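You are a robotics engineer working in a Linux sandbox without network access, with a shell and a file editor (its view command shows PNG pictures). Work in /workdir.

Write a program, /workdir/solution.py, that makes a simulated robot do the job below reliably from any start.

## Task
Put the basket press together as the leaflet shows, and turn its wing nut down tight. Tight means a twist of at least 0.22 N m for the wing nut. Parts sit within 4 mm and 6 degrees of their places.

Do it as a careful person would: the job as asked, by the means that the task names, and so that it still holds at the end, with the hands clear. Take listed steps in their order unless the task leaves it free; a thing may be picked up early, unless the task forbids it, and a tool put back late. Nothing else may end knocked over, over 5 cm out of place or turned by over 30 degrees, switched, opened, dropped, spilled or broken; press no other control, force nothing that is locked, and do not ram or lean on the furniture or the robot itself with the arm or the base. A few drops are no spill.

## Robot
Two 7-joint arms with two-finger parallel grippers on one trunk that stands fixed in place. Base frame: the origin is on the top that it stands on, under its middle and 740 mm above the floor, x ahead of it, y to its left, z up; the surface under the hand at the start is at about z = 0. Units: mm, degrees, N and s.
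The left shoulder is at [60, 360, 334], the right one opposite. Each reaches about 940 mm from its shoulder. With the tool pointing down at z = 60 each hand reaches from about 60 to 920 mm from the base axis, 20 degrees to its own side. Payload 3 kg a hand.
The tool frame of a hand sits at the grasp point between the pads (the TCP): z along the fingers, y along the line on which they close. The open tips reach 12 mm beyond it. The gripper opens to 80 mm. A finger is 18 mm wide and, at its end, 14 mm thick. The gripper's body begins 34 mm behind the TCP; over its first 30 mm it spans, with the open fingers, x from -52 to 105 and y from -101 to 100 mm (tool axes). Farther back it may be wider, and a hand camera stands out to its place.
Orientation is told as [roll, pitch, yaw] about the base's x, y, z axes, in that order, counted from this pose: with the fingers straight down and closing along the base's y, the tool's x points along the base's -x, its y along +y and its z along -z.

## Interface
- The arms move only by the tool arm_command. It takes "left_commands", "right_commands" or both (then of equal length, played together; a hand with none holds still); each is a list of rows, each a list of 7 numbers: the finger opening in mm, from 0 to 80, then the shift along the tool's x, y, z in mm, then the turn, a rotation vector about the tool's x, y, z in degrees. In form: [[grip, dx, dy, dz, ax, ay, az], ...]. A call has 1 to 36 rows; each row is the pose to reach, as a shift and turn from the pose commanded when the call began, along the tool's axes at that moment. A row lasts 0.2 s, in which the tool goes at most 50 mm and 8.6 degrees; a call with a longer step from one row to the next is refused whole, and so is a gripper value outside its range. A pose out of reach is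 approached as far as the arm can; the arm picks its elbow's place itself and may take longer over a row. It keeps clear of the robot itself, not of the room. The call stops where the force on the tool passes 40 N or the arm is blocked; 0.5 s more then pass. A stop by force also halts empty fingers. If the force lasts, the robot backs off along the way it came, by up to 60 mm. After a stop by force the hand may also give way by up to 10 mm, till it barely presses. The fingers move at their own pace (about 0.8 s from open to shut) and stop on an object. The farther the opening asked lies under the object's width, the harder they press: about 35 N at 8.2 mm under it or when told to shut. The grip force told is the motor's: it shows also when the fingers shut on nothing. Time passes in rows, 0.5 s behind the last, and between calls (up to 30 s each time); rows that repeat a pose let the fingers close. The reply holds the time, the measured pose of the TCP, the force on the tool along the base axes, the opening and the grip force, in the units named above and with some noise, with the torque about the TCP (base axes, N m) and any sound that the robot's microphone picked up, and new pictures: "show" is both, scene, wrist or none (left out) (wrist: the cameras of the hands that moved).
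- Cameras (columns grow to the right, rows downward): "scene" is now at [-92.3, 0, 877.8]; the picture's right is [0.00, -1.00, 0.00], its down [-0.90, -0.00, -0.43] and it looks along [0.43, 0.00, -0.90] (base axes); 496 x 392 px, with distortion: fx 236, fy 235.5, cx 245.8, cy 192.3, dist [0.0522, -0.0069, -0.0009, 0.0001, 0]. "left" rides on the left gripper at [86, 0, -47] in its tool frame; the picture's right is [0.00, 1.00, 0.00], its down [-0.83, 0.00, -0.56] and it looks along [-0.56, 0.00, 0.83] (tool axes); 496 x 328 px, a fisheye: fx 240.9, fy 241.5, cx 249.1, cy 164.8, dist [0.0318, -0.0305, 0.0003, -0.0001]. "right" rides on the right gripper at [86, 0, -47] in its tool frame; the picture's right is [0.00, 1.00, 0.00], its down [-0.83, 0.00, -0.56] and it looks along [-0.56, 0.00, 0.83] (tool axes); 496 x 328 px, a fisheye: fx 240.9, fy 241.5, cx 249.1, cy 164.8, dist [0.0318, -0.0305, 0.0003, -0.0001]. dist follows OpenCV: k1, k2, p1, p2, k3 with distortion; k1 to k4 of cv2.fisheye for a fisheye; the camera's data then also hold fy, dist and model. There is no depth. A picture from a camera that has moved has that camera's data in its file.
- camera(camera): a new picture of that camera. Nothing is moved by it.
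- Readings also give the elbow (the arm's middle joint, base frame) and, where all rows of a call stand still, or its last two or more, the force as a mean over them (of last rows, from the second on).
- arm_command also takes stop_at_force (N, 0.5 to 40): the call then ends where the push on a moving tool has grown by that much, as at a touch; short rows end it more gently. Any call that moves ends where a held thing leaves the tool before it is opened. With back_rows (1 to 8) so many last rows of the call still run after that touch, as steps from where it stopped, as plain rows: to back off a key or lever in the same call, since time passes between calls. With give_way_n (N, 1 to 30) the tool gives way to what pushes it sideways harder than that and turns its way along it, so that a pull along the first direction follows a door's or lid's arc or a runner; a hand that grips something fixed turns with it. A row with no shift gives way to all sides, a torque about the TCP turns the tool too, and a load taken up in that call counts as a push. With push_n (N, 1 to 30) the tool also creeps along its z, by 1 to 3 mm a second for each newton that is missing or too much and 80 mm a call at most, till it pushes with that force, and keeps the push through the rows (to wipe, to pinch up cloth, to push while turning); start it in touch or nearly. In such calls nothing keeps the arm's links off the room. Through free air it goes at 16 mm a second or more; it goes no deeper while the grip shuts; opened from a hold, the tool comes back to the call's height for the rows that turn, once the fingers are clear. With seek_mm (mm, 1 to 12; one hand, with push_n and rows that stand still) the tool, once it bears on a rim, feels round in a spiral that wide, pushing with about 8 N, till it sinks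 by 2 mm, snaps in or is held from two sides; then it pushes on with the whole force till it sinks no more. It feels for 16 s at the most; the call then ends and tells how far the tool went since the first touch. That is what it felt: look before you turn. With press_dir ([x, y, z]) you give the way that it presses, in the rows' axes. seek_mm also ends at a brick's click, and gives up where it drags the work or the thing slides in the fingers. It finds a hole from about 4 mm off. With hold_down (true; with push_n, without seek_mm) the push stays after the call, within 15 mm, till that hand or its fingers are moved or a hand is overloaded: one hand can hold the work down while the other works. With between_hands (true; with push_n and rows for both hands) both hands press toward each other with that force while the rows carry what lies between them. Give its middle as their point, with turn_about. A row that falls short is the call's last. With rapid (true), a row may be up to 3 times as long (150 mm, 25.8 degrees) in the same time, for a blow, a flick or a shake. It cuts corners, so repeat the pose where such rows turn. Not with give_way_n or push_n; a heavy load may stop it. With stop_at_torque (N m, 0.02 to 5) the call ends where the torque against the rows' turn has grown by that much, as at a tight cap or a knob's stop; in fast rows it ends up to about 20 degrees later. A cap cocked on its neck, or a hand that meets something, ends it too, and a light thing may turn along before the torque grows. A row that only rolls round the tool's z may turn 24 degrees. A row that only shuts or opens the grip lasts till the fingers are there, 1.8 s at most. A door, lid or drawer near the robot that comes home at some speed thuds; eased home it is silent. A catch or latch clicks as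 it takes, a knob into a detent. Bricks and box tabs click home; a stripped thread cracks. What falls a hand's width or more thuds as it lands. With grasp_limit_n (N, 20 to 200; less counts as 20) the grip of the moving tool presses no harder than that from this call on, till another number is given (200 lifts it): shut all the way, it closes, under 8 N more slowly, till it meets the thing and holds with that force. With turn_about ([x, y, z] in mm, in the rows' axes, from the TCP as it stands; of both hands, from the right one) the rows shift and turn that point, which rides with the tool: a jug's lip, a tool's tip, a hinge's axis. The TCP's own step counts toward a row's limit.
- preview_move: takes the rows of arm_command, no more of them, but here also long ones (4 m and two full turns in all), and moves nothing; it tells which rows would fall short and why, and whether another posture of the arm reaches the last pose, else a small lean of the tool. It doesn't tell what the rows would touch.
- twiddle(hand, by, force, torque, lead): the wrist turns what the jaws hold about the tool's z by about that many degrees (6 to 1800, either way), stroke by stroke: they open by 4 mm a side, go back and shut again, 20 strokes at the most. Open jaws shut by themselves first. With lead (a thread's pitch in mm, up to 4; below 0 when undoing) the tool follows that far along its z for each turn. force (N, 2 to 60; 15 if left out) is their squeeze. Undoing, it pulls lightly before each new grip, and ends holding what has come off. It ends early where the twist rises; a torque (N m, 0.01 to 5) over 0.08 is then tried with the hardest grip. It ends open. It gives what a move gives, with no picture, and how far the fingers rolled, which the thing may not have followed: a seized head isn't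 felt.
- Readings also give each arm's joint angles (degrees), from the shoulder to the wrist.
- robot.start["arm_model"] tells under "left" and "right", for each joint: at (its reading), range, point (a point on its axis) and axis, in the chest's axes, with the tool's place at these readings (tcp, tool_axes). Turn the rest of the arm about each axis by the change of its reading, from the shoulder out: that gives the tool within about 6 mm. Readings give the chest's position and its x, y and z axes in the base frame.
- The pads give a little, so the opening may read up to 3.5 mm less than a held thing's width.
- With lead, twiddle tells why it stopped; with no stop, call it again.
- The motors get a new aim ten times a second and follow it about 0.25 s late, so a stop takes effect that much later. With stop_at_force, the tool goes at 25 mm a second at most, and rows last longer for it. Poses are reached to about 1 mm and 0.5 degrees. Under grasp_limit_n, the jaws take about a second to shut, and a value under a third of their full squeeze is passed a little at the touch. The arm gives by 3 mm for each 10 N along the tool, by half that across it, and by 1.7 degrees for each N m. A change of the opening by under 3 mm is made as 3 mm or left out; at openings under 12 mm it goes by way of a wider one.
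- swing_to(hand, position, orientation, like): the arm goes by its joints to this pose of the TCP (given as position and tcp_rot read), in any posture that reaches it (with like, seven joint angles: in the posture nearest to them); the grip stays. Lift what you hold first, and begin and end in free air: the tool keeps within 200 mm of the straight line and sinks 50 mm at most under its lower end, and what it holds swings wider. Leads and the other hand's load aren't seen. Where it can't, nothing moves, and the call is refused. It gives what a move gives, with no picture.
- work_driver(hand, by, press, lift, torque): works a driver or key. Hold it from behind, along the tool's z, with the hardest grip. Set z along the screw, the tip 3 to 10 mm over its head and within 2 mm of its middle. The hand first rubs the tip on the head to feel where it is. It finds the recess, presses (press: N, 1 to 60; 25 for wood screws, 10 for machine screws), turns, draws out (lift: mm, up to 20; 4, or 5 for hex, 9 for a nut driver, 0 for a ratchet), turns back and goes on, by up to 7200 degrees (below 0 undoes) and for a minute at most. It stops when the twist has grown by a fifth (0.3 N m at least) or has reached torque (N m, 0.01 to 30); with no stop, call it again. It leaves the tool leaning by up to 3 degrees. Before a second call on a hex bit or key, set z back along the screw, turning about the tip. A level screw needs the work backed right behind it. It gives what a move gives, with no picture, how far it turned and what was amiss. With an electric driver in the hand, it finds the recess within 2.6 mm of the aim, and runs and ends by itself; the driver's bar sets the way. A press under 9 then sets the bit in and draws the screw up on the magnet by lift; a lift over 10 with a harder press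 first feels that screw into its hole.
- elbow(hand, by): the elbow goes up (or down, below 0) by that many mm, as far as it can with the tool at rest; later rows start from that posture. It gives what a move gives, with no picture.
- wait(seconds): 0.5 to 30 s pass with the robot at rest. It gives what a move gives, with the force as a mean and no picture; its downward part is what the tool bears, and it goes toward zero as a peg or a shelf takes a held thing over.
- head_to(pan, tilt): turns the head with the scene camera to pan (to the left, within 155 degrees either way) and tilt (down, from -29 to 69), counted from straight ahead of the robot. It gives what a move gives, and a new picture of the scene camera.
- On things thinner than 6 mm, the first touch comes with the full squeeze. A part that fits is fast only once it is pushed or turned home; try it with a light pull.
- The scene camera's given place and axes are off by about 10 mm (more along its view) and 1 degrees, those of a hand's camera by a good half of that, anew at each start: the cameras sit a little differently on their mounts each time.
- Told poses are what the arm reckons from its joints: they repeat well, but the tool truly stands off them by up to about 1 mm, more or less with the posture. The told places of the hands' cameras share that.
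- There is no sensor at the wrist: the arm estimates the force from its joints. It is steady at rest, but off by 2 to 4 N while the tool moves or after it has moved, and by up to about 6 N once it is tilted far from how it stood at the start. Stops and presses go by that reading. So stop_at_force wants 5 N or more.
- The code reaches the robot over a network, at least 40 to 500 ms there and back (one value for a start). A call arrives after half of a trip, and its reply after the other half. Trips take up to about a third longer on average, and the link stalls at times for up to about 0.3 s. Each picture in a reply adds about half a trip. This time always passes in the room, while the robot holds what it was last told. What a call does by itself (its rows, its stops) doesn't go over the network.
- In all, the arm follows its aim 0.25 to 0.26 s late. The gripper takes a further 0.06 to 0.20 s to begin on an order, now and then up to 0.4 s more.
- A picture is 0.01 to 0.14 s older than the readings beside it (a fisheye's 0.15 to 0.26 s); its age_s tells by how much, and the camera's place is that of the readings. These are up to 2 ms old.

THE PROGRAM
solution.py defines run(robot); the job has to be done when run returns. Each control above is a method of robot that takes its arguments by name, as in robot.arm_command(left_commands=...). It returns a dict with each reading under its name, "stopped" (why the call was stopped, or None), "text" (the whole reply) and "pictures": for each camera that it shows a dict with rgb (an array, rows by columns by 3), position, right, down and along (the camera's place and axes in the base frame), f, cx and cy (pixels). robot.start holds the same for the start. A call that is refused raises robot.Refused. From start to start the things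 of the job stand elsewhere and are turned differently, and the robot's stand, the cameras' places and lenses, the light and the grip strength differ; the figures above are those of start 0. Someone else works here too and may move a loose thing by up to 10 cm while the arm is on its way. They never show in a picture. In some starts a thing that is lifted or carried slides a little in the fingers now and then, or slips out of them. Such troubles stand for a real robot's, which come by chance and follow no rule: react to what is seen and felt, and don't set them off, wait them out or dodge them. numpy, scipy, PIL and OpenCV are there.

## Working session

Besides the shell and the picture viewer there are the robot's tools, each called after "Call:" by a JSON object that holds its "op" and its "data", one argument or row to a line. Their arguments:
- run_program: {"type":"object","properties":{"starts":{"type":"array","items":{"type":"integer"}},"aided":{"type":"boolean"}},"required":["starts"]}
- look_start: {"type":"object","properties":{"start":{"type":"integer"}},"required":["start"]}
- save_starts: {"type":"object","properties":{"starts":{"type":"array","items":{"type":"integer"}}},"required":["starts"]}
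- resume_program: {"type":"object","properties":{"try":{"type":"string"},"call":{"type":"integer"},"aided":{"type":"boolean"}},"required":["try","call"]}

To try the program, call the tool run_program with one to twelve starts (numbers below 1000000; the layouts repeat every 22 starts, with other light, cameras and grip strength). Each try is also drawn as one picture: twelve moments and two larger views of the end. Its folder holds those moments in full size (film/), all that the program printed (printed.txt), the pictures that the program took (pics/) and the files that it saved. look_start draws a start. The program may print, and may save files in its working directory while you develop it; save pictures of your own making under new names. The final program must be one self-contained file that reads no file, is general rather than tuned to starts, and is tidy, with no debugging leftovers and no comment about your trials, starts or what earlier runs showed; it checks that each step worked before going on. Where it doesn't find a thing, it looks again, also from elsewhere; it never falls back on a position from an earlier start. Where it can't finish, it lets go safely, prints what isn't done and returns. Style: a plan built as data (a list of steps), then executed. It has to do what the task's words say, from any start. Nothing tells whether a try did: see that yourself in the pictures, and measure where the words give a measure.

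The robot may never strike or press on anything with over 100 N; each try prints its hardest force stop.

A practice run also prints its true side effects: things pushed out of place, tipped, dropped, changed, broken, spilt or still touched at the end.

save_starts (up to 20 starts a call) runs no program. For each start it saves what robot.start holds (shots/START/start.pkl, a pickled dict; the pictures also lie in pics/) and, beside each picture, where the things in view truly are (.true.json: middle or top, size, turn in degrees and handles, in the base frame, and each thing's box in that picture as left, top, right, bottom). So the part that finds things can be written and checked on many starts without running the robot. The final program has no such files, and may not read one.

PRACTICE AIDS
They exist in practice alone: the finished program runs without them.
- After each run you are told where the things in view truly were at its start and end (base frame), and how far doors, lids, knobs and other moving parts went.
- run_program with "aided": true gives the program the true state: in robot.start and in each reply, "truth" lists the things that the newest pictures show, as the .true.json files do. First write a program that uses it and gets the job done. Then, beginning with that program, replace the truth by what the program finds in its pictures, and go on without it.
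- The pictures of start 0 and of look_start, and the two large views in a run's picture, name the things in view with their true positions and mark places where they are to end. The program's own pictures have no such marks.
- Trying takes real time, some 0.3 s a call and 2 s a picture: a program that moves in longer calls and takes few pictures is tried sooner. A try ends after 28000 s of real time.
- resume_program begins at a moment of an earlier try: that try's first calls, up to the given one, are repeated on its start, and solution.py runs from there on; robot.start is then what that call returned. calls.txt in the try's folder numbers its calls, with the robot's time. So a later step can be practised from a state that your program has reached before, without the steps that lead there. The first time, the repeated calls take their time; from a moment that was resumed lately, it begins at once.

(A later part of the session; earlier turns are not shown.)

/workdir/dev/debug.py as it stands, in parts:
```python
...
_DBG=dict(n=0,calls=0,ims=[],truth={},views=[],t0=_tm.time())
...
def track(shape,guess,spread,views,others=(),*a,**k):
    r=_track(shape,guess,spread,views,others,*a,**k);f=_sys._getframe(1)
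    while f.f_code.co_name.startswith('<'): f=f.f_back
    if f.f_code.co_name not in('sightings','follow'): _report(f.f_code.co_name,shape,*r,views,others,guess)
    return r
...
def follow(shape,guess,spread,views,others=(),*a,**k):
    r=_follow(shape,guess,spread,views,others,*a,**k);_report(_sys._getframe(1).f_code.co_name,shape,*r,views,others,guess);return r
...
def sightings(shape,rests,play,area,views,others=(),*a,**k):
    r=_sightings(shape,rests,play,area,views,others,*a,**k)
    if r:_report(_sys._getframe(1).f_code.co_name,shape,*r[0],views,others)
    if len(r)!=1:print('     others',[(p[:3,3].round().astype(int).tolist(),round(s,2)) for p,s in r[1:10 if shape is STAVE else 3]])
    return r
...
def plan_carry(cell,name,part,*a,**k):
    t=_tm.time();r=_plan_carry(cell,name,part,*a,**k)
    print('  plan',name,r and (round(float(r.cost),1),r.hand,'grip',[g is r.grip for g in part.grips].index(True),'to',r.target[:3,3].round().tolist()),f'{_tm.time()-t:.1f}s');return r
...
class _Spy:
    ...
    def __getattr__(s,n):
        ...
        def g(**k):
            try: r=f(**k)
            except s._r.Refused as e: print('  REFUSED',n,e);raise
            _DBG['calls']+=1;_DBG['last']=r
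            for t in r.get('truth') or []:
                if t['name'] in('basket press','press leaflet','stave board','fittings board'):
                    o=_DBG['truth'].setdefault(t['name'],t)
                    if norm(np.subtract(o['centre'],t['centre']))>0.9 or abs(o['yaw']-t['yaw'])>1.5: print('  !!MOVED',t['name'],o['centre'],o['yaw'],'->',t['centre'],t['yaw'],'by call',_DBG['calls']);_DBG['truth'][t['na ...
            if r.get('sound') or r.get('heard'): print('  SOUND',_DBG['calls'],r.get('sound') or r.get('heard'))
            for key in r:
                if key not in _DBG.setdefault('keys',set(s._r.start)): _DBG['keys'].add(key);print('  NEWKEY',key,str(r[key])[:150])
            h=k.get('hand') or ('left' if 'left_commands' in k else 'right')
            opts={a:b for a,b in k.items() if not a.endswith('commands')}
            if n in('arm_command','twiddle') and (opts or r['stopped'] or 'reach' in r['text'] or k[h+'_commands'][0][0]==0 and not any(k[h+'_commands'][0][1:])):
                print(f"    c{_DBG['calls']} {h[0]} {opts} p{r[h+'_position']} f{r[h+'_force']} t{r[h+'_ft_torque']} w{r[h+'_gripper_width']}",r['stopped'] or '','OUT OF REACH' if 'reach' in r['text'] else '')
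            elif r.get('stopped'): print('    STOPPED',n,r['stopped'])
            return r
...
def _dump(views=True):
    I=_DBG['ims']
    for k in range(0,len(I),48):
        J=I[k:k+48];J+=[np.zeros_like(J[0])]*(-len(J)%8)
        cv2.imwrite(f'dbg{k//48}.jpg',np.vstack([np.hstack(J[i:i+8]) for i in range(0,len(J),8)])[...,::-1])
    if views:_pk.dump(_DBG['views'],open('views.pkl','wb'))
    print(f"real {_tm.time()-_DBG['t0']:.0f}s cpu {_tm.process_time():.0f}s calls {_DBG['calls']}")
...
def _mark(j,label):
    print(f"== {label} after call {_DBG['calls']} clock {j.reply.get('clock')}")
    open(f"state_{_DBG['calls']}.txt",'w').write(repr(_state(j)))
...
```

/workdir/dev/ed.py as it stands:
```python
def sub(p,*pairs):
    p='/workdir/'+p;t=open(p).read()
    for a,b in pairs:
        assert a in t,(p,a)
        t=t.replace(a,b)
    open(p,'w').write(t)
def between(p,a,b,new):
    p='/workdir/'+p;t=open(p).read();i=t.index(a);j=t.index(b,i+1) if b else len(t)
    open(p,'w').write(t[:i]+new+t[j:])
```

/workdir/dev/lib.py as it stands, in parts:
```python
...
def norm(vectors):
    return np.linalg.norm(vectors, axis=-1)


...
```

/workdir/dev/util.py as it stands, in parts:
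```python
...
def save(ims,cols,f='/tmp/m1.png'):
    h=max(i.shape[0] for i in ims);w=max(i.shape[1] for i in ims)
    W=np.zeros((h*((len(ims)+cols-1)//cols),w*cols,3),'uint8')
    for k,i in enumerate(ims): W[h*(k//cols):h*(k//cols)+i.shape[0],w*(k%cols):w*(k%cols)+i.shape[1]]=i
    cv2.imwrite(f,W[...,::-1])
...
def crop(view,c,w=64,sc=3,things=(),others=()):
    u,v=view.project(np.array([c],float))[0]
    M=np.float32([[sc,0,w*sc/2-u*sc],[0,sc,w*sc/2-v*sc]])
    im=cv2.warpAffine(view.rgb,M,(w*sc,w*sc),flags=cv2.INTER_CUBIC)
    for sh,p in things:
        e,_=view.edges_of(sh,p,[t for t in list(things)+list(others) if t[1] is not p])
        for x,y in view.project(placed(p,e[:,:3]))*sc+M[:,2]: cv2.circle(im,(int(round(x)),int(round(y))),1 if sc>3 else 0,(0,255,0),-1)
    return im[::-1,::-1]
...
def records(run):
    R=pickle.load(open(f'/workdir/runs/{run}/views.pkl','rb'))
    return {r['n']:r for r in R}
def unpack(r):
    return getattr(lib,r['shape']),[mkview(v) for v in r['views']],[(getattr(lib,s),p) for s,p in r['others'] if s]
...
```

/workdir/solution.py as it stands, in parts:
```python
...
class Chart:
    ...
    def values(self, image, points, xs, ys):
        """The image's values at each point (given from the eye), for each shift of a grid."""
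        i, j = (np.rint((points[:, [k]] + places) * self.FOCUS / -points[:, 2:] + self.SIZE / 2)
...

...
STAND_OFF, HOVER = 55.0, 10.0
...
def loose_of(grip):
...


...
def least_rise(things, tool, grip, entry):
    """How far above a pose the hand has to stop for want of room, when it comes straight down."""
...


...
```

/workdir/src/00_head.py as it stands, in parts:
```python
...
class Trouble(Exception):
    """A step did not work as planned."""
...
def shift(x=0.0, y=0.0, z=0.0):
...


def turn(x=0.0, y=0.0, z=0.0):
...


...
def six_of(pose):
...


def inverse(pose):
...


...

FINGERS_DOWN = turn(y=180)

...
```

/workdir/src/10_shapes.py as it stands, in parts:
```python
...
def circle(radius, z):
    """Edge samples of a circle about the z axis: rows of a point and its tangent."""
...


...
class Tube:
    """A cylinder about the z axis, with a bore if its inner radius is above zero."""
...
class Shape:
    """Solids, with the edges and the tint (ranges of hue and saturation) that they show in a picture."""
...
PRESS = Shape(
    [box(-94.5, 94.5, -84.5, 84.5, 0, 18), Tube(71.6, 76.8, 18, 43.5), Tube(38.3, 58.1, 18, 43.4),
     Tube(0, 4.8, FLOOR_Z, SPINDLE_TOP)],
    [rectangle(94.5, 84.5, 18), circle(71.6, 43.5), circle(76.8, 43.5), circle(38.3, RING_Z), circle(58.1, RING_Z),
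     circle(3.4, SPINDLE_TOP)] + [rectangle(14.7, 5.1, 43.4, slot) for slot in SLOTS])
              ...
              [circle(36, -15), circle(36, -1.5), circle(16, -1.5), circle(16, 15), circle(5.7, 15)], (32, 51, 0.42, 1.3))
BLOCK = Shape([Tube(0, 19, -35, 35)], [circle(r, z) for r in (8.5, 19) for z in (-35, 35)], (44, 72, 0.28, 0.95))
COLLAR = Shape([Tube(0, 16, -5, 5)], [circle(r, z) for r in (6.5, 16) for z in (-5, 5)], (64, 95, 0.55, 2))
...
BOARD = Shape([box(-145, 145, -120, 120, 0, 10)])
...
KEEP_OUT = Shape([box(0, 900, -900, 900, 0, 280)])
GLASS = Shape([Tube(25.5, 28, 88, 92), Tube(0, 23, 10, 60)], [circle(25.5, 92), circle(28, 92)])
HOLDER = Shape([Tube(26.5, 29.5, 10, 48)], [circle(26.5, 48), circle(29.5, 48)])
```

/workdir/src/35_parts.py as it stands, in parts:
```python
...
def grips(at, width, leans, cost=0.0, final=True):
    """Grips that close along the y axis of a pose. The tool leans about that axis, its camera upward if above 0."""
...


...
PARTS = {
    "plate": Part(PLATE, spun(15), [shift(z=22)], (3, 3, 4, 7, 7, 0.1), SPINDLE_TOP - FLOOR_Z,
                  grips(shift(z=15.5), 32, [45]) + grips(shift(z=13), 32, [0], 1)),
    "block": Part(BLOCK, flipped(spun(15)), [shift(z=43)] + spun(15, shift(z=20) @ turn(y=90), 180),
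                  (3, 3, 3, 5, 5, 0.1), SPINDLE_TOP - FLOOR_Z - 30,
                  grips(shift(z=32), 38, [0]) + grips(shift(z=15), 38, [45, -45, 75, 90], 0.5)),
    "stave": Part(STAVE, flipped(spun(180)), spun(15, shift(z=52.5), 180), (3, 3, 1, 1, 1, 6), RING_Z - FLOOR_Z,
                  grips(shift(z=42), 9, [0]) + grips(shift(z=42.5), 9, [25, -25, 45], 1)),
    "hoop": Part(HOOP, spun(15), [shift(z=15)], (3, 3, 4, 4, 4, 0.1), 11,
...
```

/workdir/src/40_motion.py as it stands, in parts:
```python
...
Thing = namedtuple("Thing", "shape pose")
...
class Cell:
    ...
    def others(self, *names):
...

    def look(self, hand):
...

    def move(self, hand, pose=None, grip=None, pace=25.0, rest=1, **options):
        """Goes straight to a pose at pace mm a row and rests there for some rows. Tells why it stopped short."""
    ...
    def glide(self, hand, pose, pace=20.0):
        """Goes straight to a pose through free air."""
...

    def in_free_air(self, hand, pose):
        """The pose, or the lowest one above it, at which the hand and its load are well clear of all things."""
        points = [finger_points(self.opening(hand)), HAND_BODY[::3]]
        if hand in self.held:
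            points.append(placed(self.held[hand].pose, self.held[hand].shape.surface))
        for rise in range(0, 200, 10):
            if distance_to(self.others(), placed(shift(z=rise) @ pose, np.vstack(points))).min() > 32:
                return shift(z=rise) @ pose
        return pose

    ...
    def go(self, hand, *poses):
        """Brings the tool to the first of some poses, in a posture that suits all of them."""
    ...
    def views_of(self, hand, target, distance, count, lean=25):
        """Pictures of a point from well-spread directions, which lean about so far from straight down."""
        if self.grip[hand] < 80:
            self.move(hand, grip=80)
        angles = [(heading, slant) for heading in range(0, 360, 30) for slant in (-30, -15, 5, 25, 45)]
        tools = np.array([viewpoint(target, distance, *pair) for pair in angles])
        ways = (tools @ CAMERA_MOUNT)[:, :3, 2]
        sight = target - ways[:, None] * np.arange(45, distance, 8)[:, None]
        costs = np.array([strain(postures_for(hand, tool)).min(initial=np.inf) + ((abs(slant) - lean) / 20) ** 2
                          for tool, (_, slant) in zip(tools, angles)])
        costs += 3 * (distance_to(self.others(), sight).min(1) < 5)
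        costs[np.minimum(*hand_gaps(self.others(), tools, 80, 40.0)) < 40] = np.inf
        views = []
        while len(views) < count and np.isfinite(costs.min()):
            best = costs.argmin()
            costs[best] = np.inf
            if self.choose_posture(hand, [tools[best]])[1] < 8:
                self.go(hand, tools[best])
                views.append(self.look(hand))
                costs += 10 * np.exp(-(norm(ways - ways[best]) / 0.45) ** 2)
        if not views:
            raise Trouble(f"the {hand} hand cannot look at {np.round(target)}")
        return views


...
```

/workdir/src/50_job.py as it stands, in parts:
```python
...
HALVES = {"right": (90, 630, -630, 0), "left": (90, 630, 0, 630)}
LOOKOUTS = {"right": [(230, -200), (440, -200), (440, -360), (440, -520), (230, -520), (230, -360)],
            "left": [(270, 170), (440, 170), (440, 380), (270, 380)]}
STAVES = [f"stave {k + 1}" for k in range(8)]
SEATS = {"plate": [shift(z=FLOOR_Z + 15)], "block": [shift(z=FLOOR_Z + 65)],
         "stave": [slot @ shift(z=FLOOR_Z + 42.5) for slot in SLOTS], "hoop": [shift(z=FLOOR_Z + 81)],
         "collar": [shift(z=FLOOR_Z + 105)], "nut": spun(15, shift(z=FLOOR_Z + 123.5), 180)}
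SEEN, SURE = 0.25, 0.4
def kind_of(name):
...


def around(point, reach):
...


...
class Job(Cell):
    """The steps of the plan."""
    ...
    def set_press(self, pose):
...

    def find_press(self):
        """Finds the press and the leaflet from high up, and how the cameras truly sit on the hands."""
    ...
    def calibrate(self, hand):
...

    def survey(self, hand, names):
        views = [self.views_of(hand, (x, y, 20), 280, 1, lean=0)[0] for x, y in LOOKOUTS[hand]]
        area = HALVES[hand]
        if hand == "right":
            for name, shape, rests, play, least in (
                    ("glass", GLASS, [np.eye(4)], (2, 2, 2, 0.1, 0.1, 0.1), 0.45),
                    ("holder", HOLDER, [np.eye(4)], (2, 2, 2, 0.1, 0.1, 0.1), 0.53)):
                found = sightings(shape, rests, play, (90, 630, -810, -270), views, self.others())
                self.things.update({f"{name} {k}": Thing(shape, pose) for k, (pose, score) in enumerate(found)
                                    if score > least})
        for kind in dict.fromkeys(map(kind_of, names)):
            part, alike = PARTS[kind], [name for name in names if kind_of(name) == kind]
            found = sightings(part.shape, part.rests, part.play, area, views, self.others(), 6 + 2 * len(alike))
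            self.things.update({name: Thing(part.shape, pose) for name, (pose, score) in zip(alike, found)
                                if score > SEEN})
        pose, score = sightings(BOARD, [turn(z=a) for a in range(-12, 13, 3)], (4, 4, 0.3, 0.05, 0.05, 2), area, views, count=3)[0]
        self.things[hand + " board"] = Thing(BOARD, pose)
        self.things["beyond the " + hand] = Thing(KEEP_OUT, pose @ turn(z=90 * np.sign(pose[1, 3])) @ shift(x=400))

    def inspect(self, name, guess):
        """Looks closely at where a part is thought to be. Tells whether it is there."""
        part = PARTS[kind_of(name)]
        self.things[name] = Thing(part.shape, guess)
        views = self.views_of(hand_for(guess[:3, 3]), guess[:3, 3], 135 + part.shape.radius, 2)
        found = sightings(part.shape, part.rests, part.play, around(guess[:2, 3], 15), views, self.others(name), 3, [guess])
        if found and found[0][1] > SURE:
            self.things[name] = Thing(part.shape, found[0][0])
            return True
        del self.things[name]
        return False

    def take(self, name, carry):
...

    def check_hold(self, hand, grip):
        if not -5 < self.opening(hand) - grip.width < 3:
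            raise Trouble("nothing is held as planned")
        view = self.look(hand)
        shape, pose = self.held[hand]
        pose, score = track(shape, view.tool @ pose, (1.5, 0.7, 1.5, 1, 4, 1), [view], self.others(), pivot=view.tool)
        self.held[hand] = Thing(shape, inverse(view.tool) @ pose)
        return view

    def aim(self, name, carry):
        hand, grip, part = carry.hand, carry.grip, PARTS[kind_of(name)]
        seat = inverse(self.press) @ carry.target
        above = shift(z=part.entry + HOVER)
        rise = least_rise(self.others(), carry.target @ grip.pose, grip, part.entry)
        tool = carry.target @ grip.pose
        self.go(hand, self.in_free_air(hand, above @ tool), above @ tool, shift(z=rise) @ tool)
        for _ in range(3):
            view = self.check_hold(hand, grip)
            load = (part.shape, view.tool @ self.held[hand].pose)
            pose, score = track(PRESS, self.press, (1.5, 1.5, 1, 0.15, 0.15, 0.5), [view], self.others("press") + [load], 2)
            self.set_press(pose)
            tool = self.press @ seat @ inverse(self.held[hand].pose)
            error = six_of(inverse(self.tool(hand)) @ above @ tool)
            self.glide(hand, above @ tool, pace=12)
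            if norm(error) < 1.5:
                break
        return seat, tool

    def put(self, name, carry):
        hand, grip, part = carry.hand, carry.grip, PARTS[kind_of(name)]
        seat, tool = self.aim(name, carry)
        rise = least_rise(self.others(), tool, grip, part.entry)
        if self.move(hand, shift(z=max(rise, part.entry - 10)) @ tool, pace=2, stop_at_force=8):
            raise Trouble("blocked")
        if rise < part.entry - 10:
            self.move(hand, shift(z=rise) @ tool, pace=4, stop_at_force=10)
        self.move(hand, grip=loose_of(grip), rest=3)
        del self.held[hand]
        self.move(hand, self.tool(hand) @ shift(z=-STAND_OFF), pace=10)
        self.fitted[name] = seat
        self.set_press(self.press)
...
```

```bash
cd /workdir && cat > /tmp/t3.py <<'E'
import sys; sys.path.insert(0,'/workdir/dev')
from util import *
ims=[]
for run,n in [('010_start8',28),('010_start5',29),('010_start19',31)]:
    r=records(run)[n];sh,V,O=unpack(r);v=V[0]
    t=min([t for t in v.truth],key=lambda t:norm(r['pose'][:3,3]-t['centre']));print(t)
    p=r['pose'].copy();p[:3,3]=t['centre']
    ims.append(crop(v,p[:3,3]+[0,0,12],160,4,[(sh,p)]))
save(ims,3)
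E
OMP_NUM_THREADS=1 python3 /tmp/t3.py
```

```text
{'name': 'pressing block', 'centre': [433.0, -357.0, 85.0], 'size': [38.0, 38.0, 70.0], 'yaw': -166.0, 'tilt': 0, 'foot_top_z': [50.0, 120.0]}
{'name': 'pressing block', 'centre': [314.0, 5.0, 221.0], 'size': [38.0, 38.0, 70.0], 'yaw': -155.0, 'tilt': 1, 'foot_top_z': [186.0, 257.0]}
{'name': 'pressing block', 'centre': [322.0, -24.0, 221.0], 'size': [38.0, 38.0, 70.0], 'yaw': 115.0, 'tilt': 1, 'foot_top_z': [185.0, 256.0]}
```

View /tmp/m1.png

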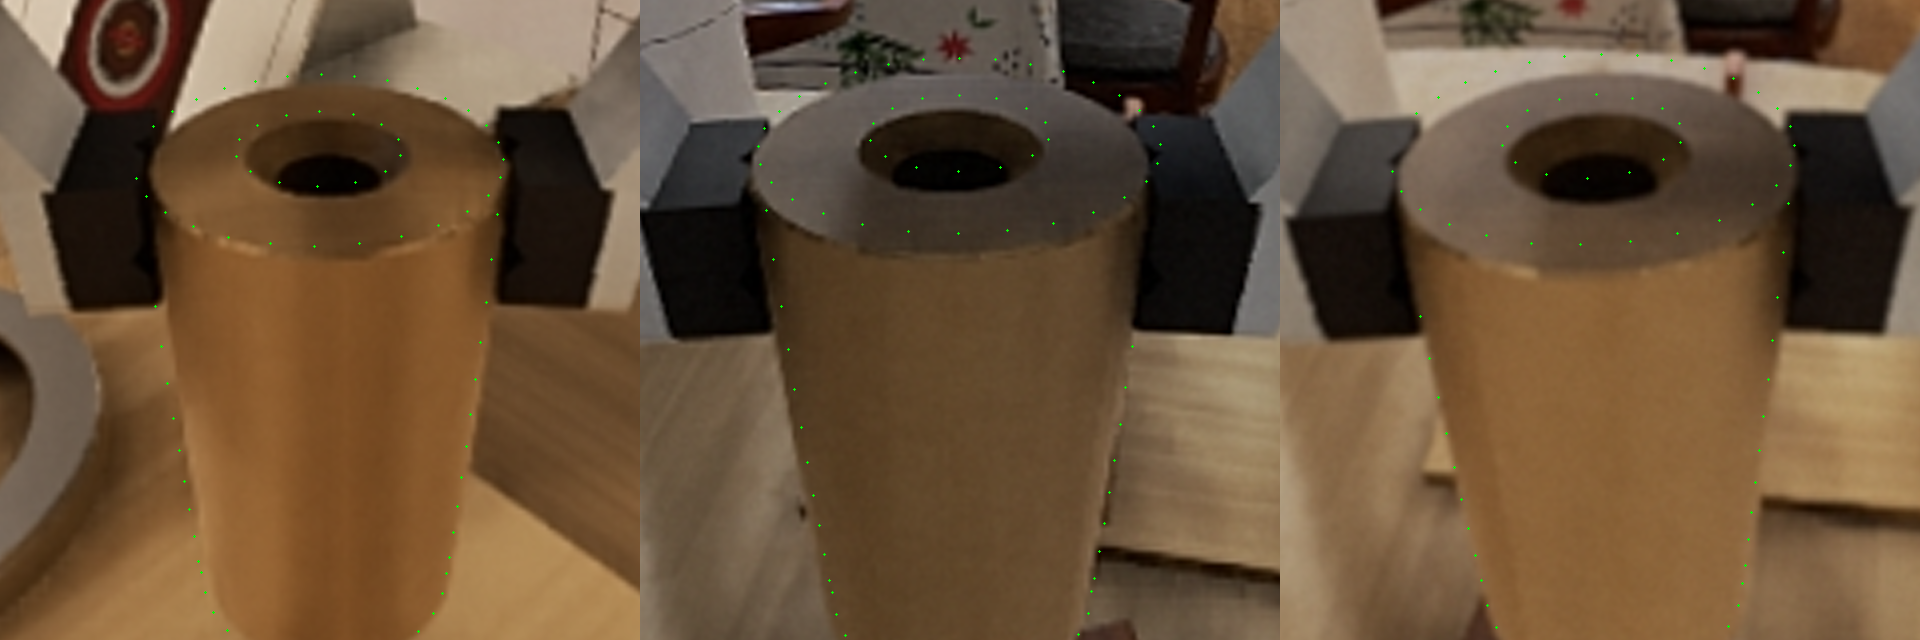

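```bash
cd /workdir && cat > /tmp/e.py <<'E'
import sys; sys.path.insert(0,'/workdir/dev')
from ed import *
sub('src/10_shapes.py',("BLOCK = Shape([Tube(0, 19, -35, 35)], [circle(r, z) for r in (8.5, 19) for z in (-35, 35)]","BLOCK = Shape([Tube(0, 18.8, -35, 35)], [circle(r, z) for r in (8.7, 18.7) for z in (-35, 35)]"))
sub('src/35_parts.py',("grips(shift(z=42), 9, [0]) + grips(shift(z=42.5), 9, [25, -25, 45], 1)","grips(shift(z=42), 9, [0]) + grips(shift(z=42.5), 9, [25, -25], 2) + grips(shift(z=41), 9, [45], 5)"))
sub('src/40_motion.py',("        if self.grip[hand] < 80:\n","        if self.grip[hand] < 80 and hand not in self.held:\n"),
('''    def in_free_air(self''','''    def feel(self, hand, pose, pace=2.0, force=10):
        """Goes slowly toward a pose till something holds the hand back. Tells how far short of it that is."""
        short = np.inf
        for _ in range(4):
            stopped = self.move(hand, pose, pace=pace, stop_at_force=force)
            short, before = norm((self.tool(hand) - pose)[:3, 3]), short
            if not stopped or short > before - 1:
                break
        return short

    def in_free_air(self'''))
between('src/50_job.py','    def survey(self','    def inspect(self','''    def survey(self, hand, names):
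        """Looks over one side of the table for its board, the parts on it and what else stands there."""
        views = [self.views_of(hand, (x, y, 20), 280, 1, lean=0)[0] for x, y in LOOKOUTS[hand]]
        board, score = sightings(BOARD, [turn(z=a) for a in range(-12, 13, 3)], (4, 4, 0.3, 0.05, 0.05, 2),
                                 HALVES[hand], views, count=3)[0]
        if hand == "right":
            for name, shape, least in (("glass", GLASS, 0.45), ("holder", HOLDER, 0.53)):
                found = sightings(shape, [np.eye(4)], (2, 2, 2, 0.1, 0.1, 0.1), (90, 630, -810, -270), views)
                self.things.update({f"{name} {k}": Thing(shape, pose) for k, (pose, score) in enumerate(found)
                                    if score > least})
        area = HALVES[hand] if hand == "right" else around(board[:2, 3], 135)
        for kind in dict.fromkeys(map(kind_of, names)):
            part, alike = PARTS[kind], [name for name in names if kind_of(name) == kind]
            found = sightings(part.shape, part.rests, part.play, area, views, self.others(), 6 + 2 * len(alike))
            poses = [pose for pose, score in found[:len(alike)] if score > SEEN]
            poses.sort(key=lambda pose: norm((pose - self.press)[:2, 3]))
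            self.things.update({name: Thing(part.shape, pose) for name, pose in zip(alike, poses)})
        self.things[hand + " board"] = Thing(BOARD, board)
        self.things["beyond the " + hand] = Thing(KEEP_OUT, board @ turn(z=90 * np.sign(board[1, 3])) @ shift(x=400))

''')
between('src/50_job.py','    def check_hold(self',None,'''    def check_hold(self, hand, grip):
        """Makes sure that the hand still holds its part, and sees how. Returns the view."""
        if not -5 < self.opening(hand) - grip.width < 3:
            raise Trouble("nothing is held as planned")
        view = self.look(hand)
        shape, pose = self.held[hand]
        pose, score = follow(shape, view.tool @ pose, (2.5, 1.5, 2.5, 1.5, 6, 1.5), [view], self.others(), view.tool)
        self.held[hand] = Thing(shape, inverse(view.tool) @ pose)
        return view

    def bring(self, name, carry):
        hand, grip, part = carry.hand, carry.grip, PARTS[kind_of(name)]
        tool = carry.target @ grip.pose
        rise = least_rise(self.others(), tool, grip, part.entry)
        above = shift(z=part.entry + HOVER) @ tool
        self.go(hand, self.in_free_air(hand, above), above, shift(z=rise) @ tool)

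    def aim(self, name, carry, seat):
        hand, grip, part = carry.hand, carry.grip, PARTS[kind_of(name)]
        above = shift(z=part.entry + HOVER)
        for _ in range(3):
            view = self.check_hold(hand, grip)
            load = (part.shape, view.tool @ self.held[hand].pose)
            pose, score = track(PRESS, level(self.press), (1.5, 1.5, 1, 0.15, 0.15, 0.5), [view], self.others("press") + [load], 2)
            self.set_press(pose)
            tool = self.press @ seat @ inverse(self.held[hand].pose)
            error = six_of(inverse(self.tool(hand)) @ above @ tool)
            self.glide(hand, above @ tool, pace=12)
            if norm(error) < 1.5:
                break
        return tool

    def put(self, name, carry):
        hand, grip, part = carry.hand, carry.grip, PARTS[kind_of(name)]
        seat = inverse(self.press) @ carry.target
        self.bring(name, carry)
        for dx, dy in ((0, 0), (0, 0), (3, 0), (-3, 0), (0, 2), (0, -2)):
            tool = self.aim(name, carry, seat)
            tool = tool @ self.held[hand].pose @ shift(dx, dy) @ inverse(self.held[hand].pose)
            rise = min(least_rise(self.others(), tool, grip, part.entry), part.entry - 4)
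            inside = max(rise, part.entry - 10)
            if self.feel(hand, shift(z=inside) @ tool) < 1.5:
                break
            self.glide(hand, shift(z=part.entry + HOVER) @ tool, pace=6)
        else:
            raise Trouble("blocked")
        if rise < inside:
            self.feel(hand, shift(z=rise) @ tool, pace=4)
        self.move(hand, grip=loose_of(grip), rest=3)
        del self.held[hand]
        self.move(hand, self.tool(hand) @ shift(z=-STAND_OFF), pace=10)
        self.fitted[name] = seat
        self.set_press(self.press)
        views = [self.look(hand)]
        self.set_press(track(PRESS, level(self.press), (1.5, 1.5, 1, 0.1, 0.1, 0.5), views, self.others("press"), 2)[0])
        pose, score = follow(part.shape, self.press @ seat, (2, 2, 5, 2, 2, 1), views, self.others(name))

    def push_home(self, name, hand):
        part = PARTS[kind_of(name)]
        opening = {"block": 14, "collar": 14, "stave": 0, "hoop": 80}[kind_of(name)]
        top = self.things[name].pose[:3, 3] + (0, 0, part.shape.surface[:, 2].max() + 12)
        tools = [shift(*top) @ turn(z=a) @ FINGERS_DOWN for a in range(0, 360, 30)]
        tool = min(tools, key=lambda t: norm(six_of(inverse(self.tool(hand)) @ t)[3:]))
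        self.go(hand, shift(z=30) @ tool, tool)
        self.move(hand, shift(z=18) @ tool, grip=opening, rest=3)
        short = self.feel(hand, shift(z=-5) @ tool, force=10)
        print("PUSHED", name, round(self.tool(hand)[2, 3] - top[2], 1))
        self.move(hand, shift(z=30) @ tool)

    def plan_for(self, name):
        part = PARTS[kind_of(name)]
        free = [seat for seat in SEATS[kind_of(name)] if all(norm((seat - other)[:3, 3]) > 5 for other in self.fitted.values())]
        targets = [self.press @ seat @ twin for seat in (free[:1] if kind_of(name) == "stave" else free) for twin in part.twins]
        return plan_carry(self, name, part, [grip for grip in part.grips if grip.final], targets, part.entry)

    def fit(self, name):
        if kind_of(name) != "stave" and not self.inspect(name, self.things[name].pose):
            raise Trouble("not found")
        carry = self.plan_for(name)
        self.take(name, carry)
        self.put(name, carry)
        if name != "plate":
            self.push_home(name, carry.hand)
''')
sub('src/00_head.py',('''FINGERS_DOWN = turn''','''def level(pose):
    """The pose with its tilt taken out."""
    return shift(*pose[:3, 3]) @ turn(z=math.degrees(math.atan2(pose[1, 0], pose[0, 0])))


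FINGERS_DOWN = turn'''))
sub('dev/debug.py',("""            for key in r:
                if key not in _DBG.setdefault('keys',set(s._r.start)): _DBG['keys'].add(key);print('  NEWKEY',key,str(r[key])[:150])
""","""            for key in r:
                if key not in s._r.start and not any(w in key for w in('allow','taken','mean','stopped')): print('  KEY',_DBG['calls'],key,str(r[key])[:200])
"""),("r['stopped'] or '','OUT","(r['stopped'] or '')[:70],'OUT"))
E
python3 /tmp/e.py && cat > dev/x1.py <<'E'
def run(robot):
    import traceback
    j=Job(_Spy(robot))
    try:
        j.find_press();j.calibrate('left');j.survey('left',STAVES);j.calibrate('right');j.survey('right',['plate','collar','nut','hoop','block'])
        for n in ['plate','block']+STAVES+['hoop','collar']:
            _mark(j,n);j.fit(n)
        _mark(j,'nut');j.inspect('nut',j.things['nut'].pose);c=j.plan_for('nut');j.take('nut',c);j.bring('nut',c)
    except Exception as e: print('FAILED',repr(e),[f.name+':'+str(f.lineno) for f in traceback.extract_tb(e.__traceback__)])
    _mark(j,'end');_dump()
E
dev/build.sh dev/debug.py dev/x1.py && python3 -c "import ast;ast.parse(open('/workdir/solution.py').read())"
```

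```text
(no output)
```

Call:
{"op": "run_program", "data": {
  "starts": [8,5,20],
  "aided": true
}}

```text
start 8: the program ran to its end; ended at 437 s after 254 calls; force stops 0; side effects: none; picture: runs/011_start8/film.png
truly, at the start (base frame, mm): basket press middle [308.0, -10.0, 77.0], turned -22.0 degrees; oak stave middle [441.0, 361.0, 53.0], turned -91.0 degrees; oak stave middle [440.0, 303.0, 53.0], turned -91.0 degrees; oak stave middle [439.0, 245.0, 53.0], turned -91.0 degrees; oak stave middle [439.0, 187.0, 53.0], turned -91.0 degrees; oak stave middle [321.0, 362.0, 53.0], turned -91.0 degrees; oak stave middle [320.0, 304.0, 53.0], turned -91.0 degrees; oak stave middle [319.0, 246.0, 53.0], turned -91.0 degrees; oak stave middle [319.0, 188.0, 53.0], turned -91.0 degrees; pressing plate middle [240.0, -274.0, 25.0], turned 3.0 degrees; steel hoop middle [396.0, -237.0, 17.0], turned -19.0 degrees; pressing block middle [434.0, -357.0, 45.0], turned -166.0 degrees; brass collar middle [370.0, -365.0, 15.0], turned 72.0 degrees; wing nut middle [162.0, -203.0, 14.0], turned 97.0 degrees; press leaflet middle [614.0, -17.0, 133.0], turned -90.0 degrees; fittings board middle [351.0, -300.0, 5.0], turned -90.0 degrees
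truly, at the end (base frame, mm): basket press middle [308.0, -10.0, 77.0], turned -22.0 degrees; oak stave middle [443.0, 357.0, 53.0], turned -92.0 degrees; oak stave middle [441.0, 299.0, 53.0], turned -92.0 degrees; oak stave middle [437.0, 191.0, 24.0], turned -145.0 degrees; oak stave middle [330.0, -43.0, 73.0], turned -157.0 degrees; oak stave middle [323.0, 361.0, 53.0], turned -92.0 degrees; oak stave middle [321.0, 303.0, 53.0], turned -92.0 degrees; oak stave middle [356.0, -17.0, 73.0], turned -112.0 degrees; oak stave middle [294.0, -43.0, 73.0], turned -22.0 degrees; pressing plate middle [312.0, 0.0, 45.0], turned 11.0 degrees; steel hoop middle [396.0, -237.0, 17.0], turned -19.0 degrees; pressing block middle [312.0, 1.0, 95.0], turned -113.0 degrees; brass collar middle [370.0, -364.0, 15.0], turned 72.0 degrees; wing nut middle [162.0, -203.0, 14.0], turned 97.0 degrees; stave board middle [350.0, 273.0, 12.0], turned -92.0 degrees; press leaflet middle [614.0, -17.0, 133.0], turned -90.0 degrees
the force on the tool changed by as much 
PUSHED stave 2 1.2
== stave 3 after call 211 clock 367.8
  plan stave 3 (3.0, 'right', 'grip', 0, 'to', [355.0, -18.0, 71.0]) 0.2s
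  #57 take STAVE 0.74 at [319.3 247.1  53.2] tilt 0.3 d [ 1.6 -0.9  1.   0.2  0.  -0. ] err [ 0.3 -0.9  0.2] true tilt 0
    c220 r {'stop_at_force': 8} p[319.7, 246.8, 95.5] f[-0.8, 1.1, 0.9] t[-0.05, 0.03, 0.19] w25.0  
    c221 r {} p[319.8, 246.8, 95.5] f[-0.3, 1.2, 0.6] t[-0.05, 0.03, 0.2] w8.1  
  #58 check_hold STAVE 0.80 at [320.3 247.8  92. ] tilt 1.0 d [-0.  -0.1 -1.4  0.6 -0.5  0.8] err [ 1.3 -0.2 -1. ] true tilt 0
  #59 check_hold STAVE 0.79 at [356.1 -17.5 195.1] tilt 1.0 d [ 0.1 -0.  -0.1 -0.  -0.   0. ] err [ 1.1 -0.5 -0.9] true tilt 0
  #60 aim PRESS 0.86 at [311.9   0.7  -0.1] tilt 0.2 d [ 0.1 -1.1  0.9  0.  -0.2  0.4] 
  #61 check_hold STAVE 0.68 at [355.3 -19.6  95.5] tilt 7.3 d [-4.3  0.3 -2.1  0.5  7.2 -0.1] err [-0.7 -3.6 -2.5] true tilt 0
  #62 aim PRESS 0.83 at [312.2   0.   -0.4] tilt 0.3 d [-0.5  0.6 -0.3  0.1 -0.3  0. ] 
  #63 check_hold STAVE 0.51 at [359.2 -12.9  99.7] tilt 7.0 d [ 4.6 -0.3  2.1 -0.6 -6.9  0.1] err [ 1.2  1.1 -1.3] true tilt 7
  #64 aim PRESS 0.83 at [312.    0.5  -0.4] tilt 0.2 d [ 0.3 -0.4 -0.   0.  -0.2  0. ] 
    c233 r {'stop_at_force': 10} p[355.4, -17.7, 123.4] f[-0.4, 0.7, 0.6] t[-0.01, 0.01, 0.2] w8.1  
  #65 put PRESS 0.83 at [312.    0.7  -0.5] tilt 0.1 d [ 0.1 -0.2 -0.1  0.  -0.1 -0.1] 
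  #66 put STAVE 0.76 at [356.3 -17.1  71.6] tilt 0.2 d [-0.1 -0.5 -0.2  0.1 -0.1  0. ] err [ 0.3 -0.1 -1.4] true tilt 0
    c242 r {'stop_at_force': 10} p[356.5, -16.7, 127.4] f[0.9, 0.1, 1.2] t[0.07, 0.23, 0.16] w0.0 stopped in row 12 (right hand): the force on the tool changed by as mu 
    c243 r {'stop_at_force': 10} p[356.5, -16.5, 127.4] f[0.6, -0.5, 0.6] t[0.03, 0.15, 0.09] w0.0 stopped in row 5 (right hand): the force on the tool changed by as muc 
PUSHED stave 3 1.0
== stave 4 after call 244 clock 419.0
  plan stave 4 (2.1, 'left', 'grip', 0, 'to', [355.0, 19.0, 72.0]) 0.2s
  #67 take STAVE 0.28 at [438.5 242.4  52.4] tilt 0.1 d [-1.4 -0.4  0.9  0.1 -0.   0. ] err [ -2.5 -56.6  -0.6] true tilt 0
    c252 l {'stop_at_force': 8} p[438.3, 242.7, 94.3] f[-2.2, 1.4, -0.3] t[-0.21, -0.43, 0.09] w25.0  
    c253 l {} p[438.3, 242.7, 94.4] f[-1.1, 1.3, 0.6] t[-0.3, -0.28, 0.26] w0.0  
FAILED Trouble('nothing is held as planned') ['run:1236', 'fit:1137', 'take:1056', 'check_hold:1061']
== end after call 254 clock 437.4
real 632s cpu 69s calls 254

start 5: the program ran to its end; ended at 398 s after 208 calls; force stops 0; side effects: none; picture: runs/011_start5/film.png
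truly, at the start (base frame, mm): basket press middle [323.0, 9.0, 77.0], turned 118.0 degrees; oak stave middle [433.0, 377.0, 53.0], turned -88.0 degrees; oak stave middle [435.0, 319.0, 53.0], turned -88.0 degrees; oak stave middle [438.0, 261.0, 53.0], turned -88.0 degrees; oak stave middle [440.0, 203.0, 53.0], turned -88.0 degrees; oak stave middle [313.0, 373.0, 53.0], turned -88.0 degrees; oak stave middle [315.0, 315.0, 53.0], turned -88.0 degrees; oak stave middle [318.0, 257.0, 53.0], turned -88.0 degrees; oak stave middle [320.0, 199.0, 53.0], turned -88.0 degrees; pressing plate middle [250.0, -409.0, 25.0], turned 5.0 degrees; steel hoop middle [411.0, -227.0, 17.0], turned 123.0 degrees; pressing block middle [465.0, -404.0, 45.0], turned 147.0 degrees; brass collar middle [393.0, -366.0, 15.0], turned 104.0 degrees; wing nut middle [163.0, -225.0, 14.0], turned -151.0 degrees; press leaflet middle [616.0, 8.0, 133.0], turned -90.0 degrees; fittings board middle [332.0, -304.0, 5.0], turned -93.0 degrees
truly, at the end (base frame, mm): basket press middle [323.0, 9.0, 77.0], turned 118.0 degrees; oak stave middle [433.0, 378.0, 53.0], turned -88.0 degrees; oak stave middle [436.0, 321.0, 53.0], turned -88.0 degrees; oak stave middle [440.0, 209.0, 24.0], turned 94.0 degrees; oak stave middle [300.0, -40.0, 73.0], turned 163.0 degrees; oak stave middle [313.0, 373.0, 53.0], turned -88.0 degrees; oak stave middle [316.0, 316.0, 53.0], turned -88.0 degrees; oak stave middle [320.0, 208.0, 24.0], turned -156.0 degrees; oak stave middle [272.0, -18.0, 73.0], turned -62.0 degrees; pressing plate middle [314.0, 3.0, 45.0], turned 19.0 degrees; steel hoop middle [411.0, -227.0, 17.0], turned 123.0 degrees; pressing block middle [313.0, 5.0, 95.0], turned -153.0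 degrees; brass collar middle [393.0, -366.0, 15.0], turned 104.0 degrees; wing nut middle [163.0, -225.0, 14.0], turned -151.0 degrees; stave board middle [347.0, 287.0, 12.0], turned -88.0 degrees; press leaflet middle [616.0, 8.0, 133.0], turned -90.0 degrees
2.3 -18.8  71.2] tilt 0.3 d [-0.1  0.2 -0.4 -0.1 -0.2 -0. ] err [ 0.3 -0.8 -1.8] true tilt 0
    c167 r {'stop_at_force': 10} p[273.3, -18.6, 127.4] f[0.3, 0.0, 2.6] t[-0.05, -0.1, 0.13] w0.0 stopped in row 12 (right hand): the force on the tool changed by as mu 
    c168 r {'stop_at_force': 10} p[272.4, -18.6, 127.3] f[0.7, -0.7, 1.3] t[0.21, 0.06, 0.06] w0.0 stopped in row 4 (right hand): the force on the tool changed by as muc 
PUSHED stave 1 1.2
== stave 2 after call 169 clock 331.7
  plan stave 2 (2.9, 'left', 'grip', 0, 'to', [300.0, -42.0, 72.0]) 0.2s
  #43 take STAVE 0.72 at [439.6 205.1  52.6] tilt 0.3 d [ 0.5 -0.6  0.4  0.  -0.1 -0.1] err [-0.4  2.1 -0.4] true tilt 0
    c178 l {'stop_at_force': 8} p[439.6, 205.0, 93.9] f[-0.2, -0.9, -0.7] t[0.05, -0.09, -0.05] w24.5  
    c179 l {} p[439.6, 205.0, 94.0] f[-0.4, -0.9, -0.5] t[0.04, -0.09, -0.11] w8.3  
  #44 check_hold STAVE 0.77 at [439.1 205.3  92.3] tilt 0.6 d [ 0.3  0.1 -0.4 -0.1 -0.4 -0. ] err [-0.9  1.3 -0.7] true tilt 0
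  #45 check_hold STAVE 0.63 at [299.9 -40.6 196.6] tilt 0.7 d [ 0.1 -0.  -0.1 -0.1  0.  -0. ] err [ 0.9  0.4 -0.4] true tilt 0
  #46 aim PRESS 0.86 at [312.9   5.   -1.2] tilt 0.1 d [ 2.1  0.3 -0.3  0.1  0.   0.5] 
  #47 check_hold STAVE 0.74 at [298.9 -39.   96.9] tilt 0.3 d [ 0.1 -0.  -0.2 -0.   0.1 -0. ] err [ 0.9 -0.  -1.1] true tilt 0
  #48 aim PRESS 0.85 at [313.    5.   -1.3] tilt 0.2 d [ 0.  -0.1 -0.1  0.2  0.  -0. ] 
    c190 l {'stop_at_force': 10} p[300.2, -40.0, 121.8] f[-0.8, -2.1, 0.0] t[0.22, -0.07, 0.07] w8.3  
  #49 put PRESS 0.85 at [313.1   4.9  -1.3] tilt 0.1 d [-0.2 -0.   0.1  0.1  0.   0.2] 
  #50 put STAVE 0.52 at [299.8 -39.7  71.4] tilt 0.4 d [ 0.  -0.3  0.1  0.3 -0.   0. ] err [-0.2  0.3 -1.6] true tilt 0
    c199 l {'stop_at_force': 10} p[299.8, -40.6, 127.1] f[-0.6, -1.4, -0.3] t[0.22, -0.04, -0.1] w0.0 stopped in row 12 (left hand): the force on the tool changed by as muc 
    c200 l {'stop_at_force': 10} p[300.1, -40.3, 127.1] f[-0.2, -1.9, 0.0] t[0.22, -0.09, -0.14] w0.0 stopped in row 4 (left hand): the force on the tool changed by as much 
PUSHED stave 2 1.3
== stave 3 after call 201 clock 386.3
  plan stave 3 (3.4, 'right', 'grip', 0, 'to', [335.0, -36.0, 71.0]) 0.3s
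  #51 take STAVE 0.11 at [317.6 255.6  50.4] tilt 1.0 d [-1.7 -0.6 -1.3  0.  -0.1  0. ] err [-2.4 47.6 26.4] true tilt 90
FAILED Trouble('the stave 3 is no longer where it was') ['run:1236', 'fit:1137', 'take:1046']
== end after call 208 clock 397.8
real 554s cpu 65s calls 208

start 20: the program ran to its end; ended at 169 s after 84 calls; force stops 0; side effects: none; picture: runs/011_start20/film.png
truly, at the start (base frame, mm): basket press middle [237.0, -32.0, 77.0], turned -170.0 degrees; oak stave middle [430.0, 317.0, 53.0], turned -90.0 degrees; oak stave middle [430.0, 259.0, 53.0], turned -90.0 degrees; oak stave middle [430.0, 201.0, 53.0], turned -90.0 degrees; oak stave middle [430.0, 143.0, 53.0], turned -90.0 degrees; oak stave middle [310.0, 317.0, 53.0], turned -90.0 degrees; oak stave middle [310.0, 259.0, 53.0], turned -90.0 degrees; oak stave middle [310.0, 201.0, 53.0], turned -90.0 degrees; oak stave middle [310.0, 143.0, 53.0], turned -90.0 degrees; pressing plate middle [213.0, -260.0, 25.0], turned -59.0 degrees; steel hoop middle [385.0, -246.0, 17.0], turned 175.0 degrees; pressing block middle [369.0, -389.0, 45.0], turned -7.0 degrees; brass collar middle [392.0, -474.0, 15.0], turned -82.0 degrees; wing nut middle [196.0, -430.0, 24.0], turned -124.0 degrees; press leaflet middle [605.0, -48.0, 133.0], turned -91.0 degrees; fittings board middle [308.0, -357.0, 5.0], turned -92.0 degrees
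truly, at the end (base frame, mm): basket press middle [237.0, -32.0, 77.0], turned -170.0 degrees; oak stave middle [430.0, 317.0, 53.0], turned -90.0 degrees; oak stave middle [430.0, 259.0, 53.0], turned -90.0 degrees; oak stave middle [430.0, 201.0, 53.0], turned -90.0 degrees; oak stave middle [430.0, 143.0, 53.0], turned -90.0 degrees; oak stave middle [310.0, 317.0, 53.0], turned -90.0 degrees; oak stave middle [310.0, 259.0, 53.0], turned -90.0 degrees; oak stave middle [310.0, 201.0, 53.0], turned -90.0 degrees; oak stave middle [310.0, 143.0, 53.0], turned -90.0 degrees; pressing plate middle [213.0, -260.0, 25.0], turned -59.0 degrees; steel hoop middle [385.0, -246.0, 17.0], turned 175.0 degrees; pressing block middle [369.0, -389.0, 45.0], turned -7.0 degrees; brass collar middle [392.0, -474.0, 15.0], turned -82.0 degrees; wing nut middle [196.0, -430.0, 24.0], turned -124.0 degrees; fittings board middle [308.0, -357.0, 5.0], turned -92.0 degrees; glass holder middle [228.0, -608.0, 38.0], turned -90.0 degrees
  #1 find_press PRESS 0.85 at [237.1 -41.2  -0.3] tilt 0.1  
  #2 find_press LEAFLET 0.62 at [605.8 -46.2  -0.1] tilt 0.1  
  #3 calibrate PRESS 0.86 at [238.6 -42.4  -1.5] tilt 0.1 d [ 1.2 -1.5 -1.2 -0.1  0.1 -0.1] 
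  #4 calibrate PRESS 0.88 at [238.6 -42.6  -0.3] tilt 0.1 d [ 0.  -0.2  1.2 -0.  -0.   0.3] 
  #5 survey BOARD 0.51 at [340.5 230.1  -0.8] tilt 0.0  
  #6 survey STAVE 0.62 at [310.1 317.   52.6] tilt 0.3  err [ 0.1 -0.  -0.4] true tilt 0
     others [([430, 317, 53], 0.6), ([430, 260, 53], 0.57), ([310, 201, 52], 0.5), ([310, 259, 52], 0.48), ([430, 144, 52], 0.47), ([310, 143, 52], 0.46), ([429, 202, 53], 0.28), ([311, 173, 53], 0.26), ([430, 174, 53], 0.26)]
  #7 calibrate PRESS 0.73 at [237.  -42.8   1.1] tilt 0.2 d [-1.6  0.   1.4  0.   0.1 -0.3] 
  #8 calibrate PRESS 0.85 at [237.4 -44.2   0.1] tilt 0.1 d [ 0.2 -1.4 -1.  -0.1 -0.1 -0. ] 
  #9 survey BOARD 0.53 at [ 307.5 -358.8   -0.6] tilt 0.0  
  #10 survey GLASS 0.68 at [ 310.9 -635.4    0.2] tilt 0.0  
     others [([311, -756, 1], 0.5), ([126, -683, -2], 0.32)]
  #11 survey HOLDER 0.65 at [ 226.6 -596.3    0.8] tilt 0.0  
     others [([225, -718, -1], 0.57), ([218, -272, -9], 0.45)]
  #12 survey PLATE 0.78 at [ 211.8 -262.    22.2] tilt 0.8  err [-1.2 -2.  -2.8] true tilt 0
  #13 survey COLLAR 0.54 at [ 391.1 -475.7   14.5] tilt 4.3  err [-0.9 -1.7 -0.5] true tilt 0
  #14 survey NUT 0.54 at [ 195.  -431.5   22. ] tilt 1.9  err [-1.  -1.5 -2. ] true tilt 0
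  #15 survey HOOP 0.78 at [ 384.8 -248.2   14.7] tilt 0.3  err [-0.2 -2.2 -2.3] true tilt 0
     others [([74, -362, 12], 0.16), ([93, -636, 24], 0.14)]
  #16 survey BLOCK 0.54 at [ 368.2 -390.4   42.8] tilt 0.3  err [-0.8 -1.4 -2.2] true tilt 0
     others [([288, -257, 7], 0.25), ([383, -240, 12], 0.25)]
== plate after call 77 clock 132.3
     others []
FAILED Trouble('not found') ['run:1236', 'fit:1135']
== end after call 84 clock 168.7
real 238s cpu 55s calls 84
```

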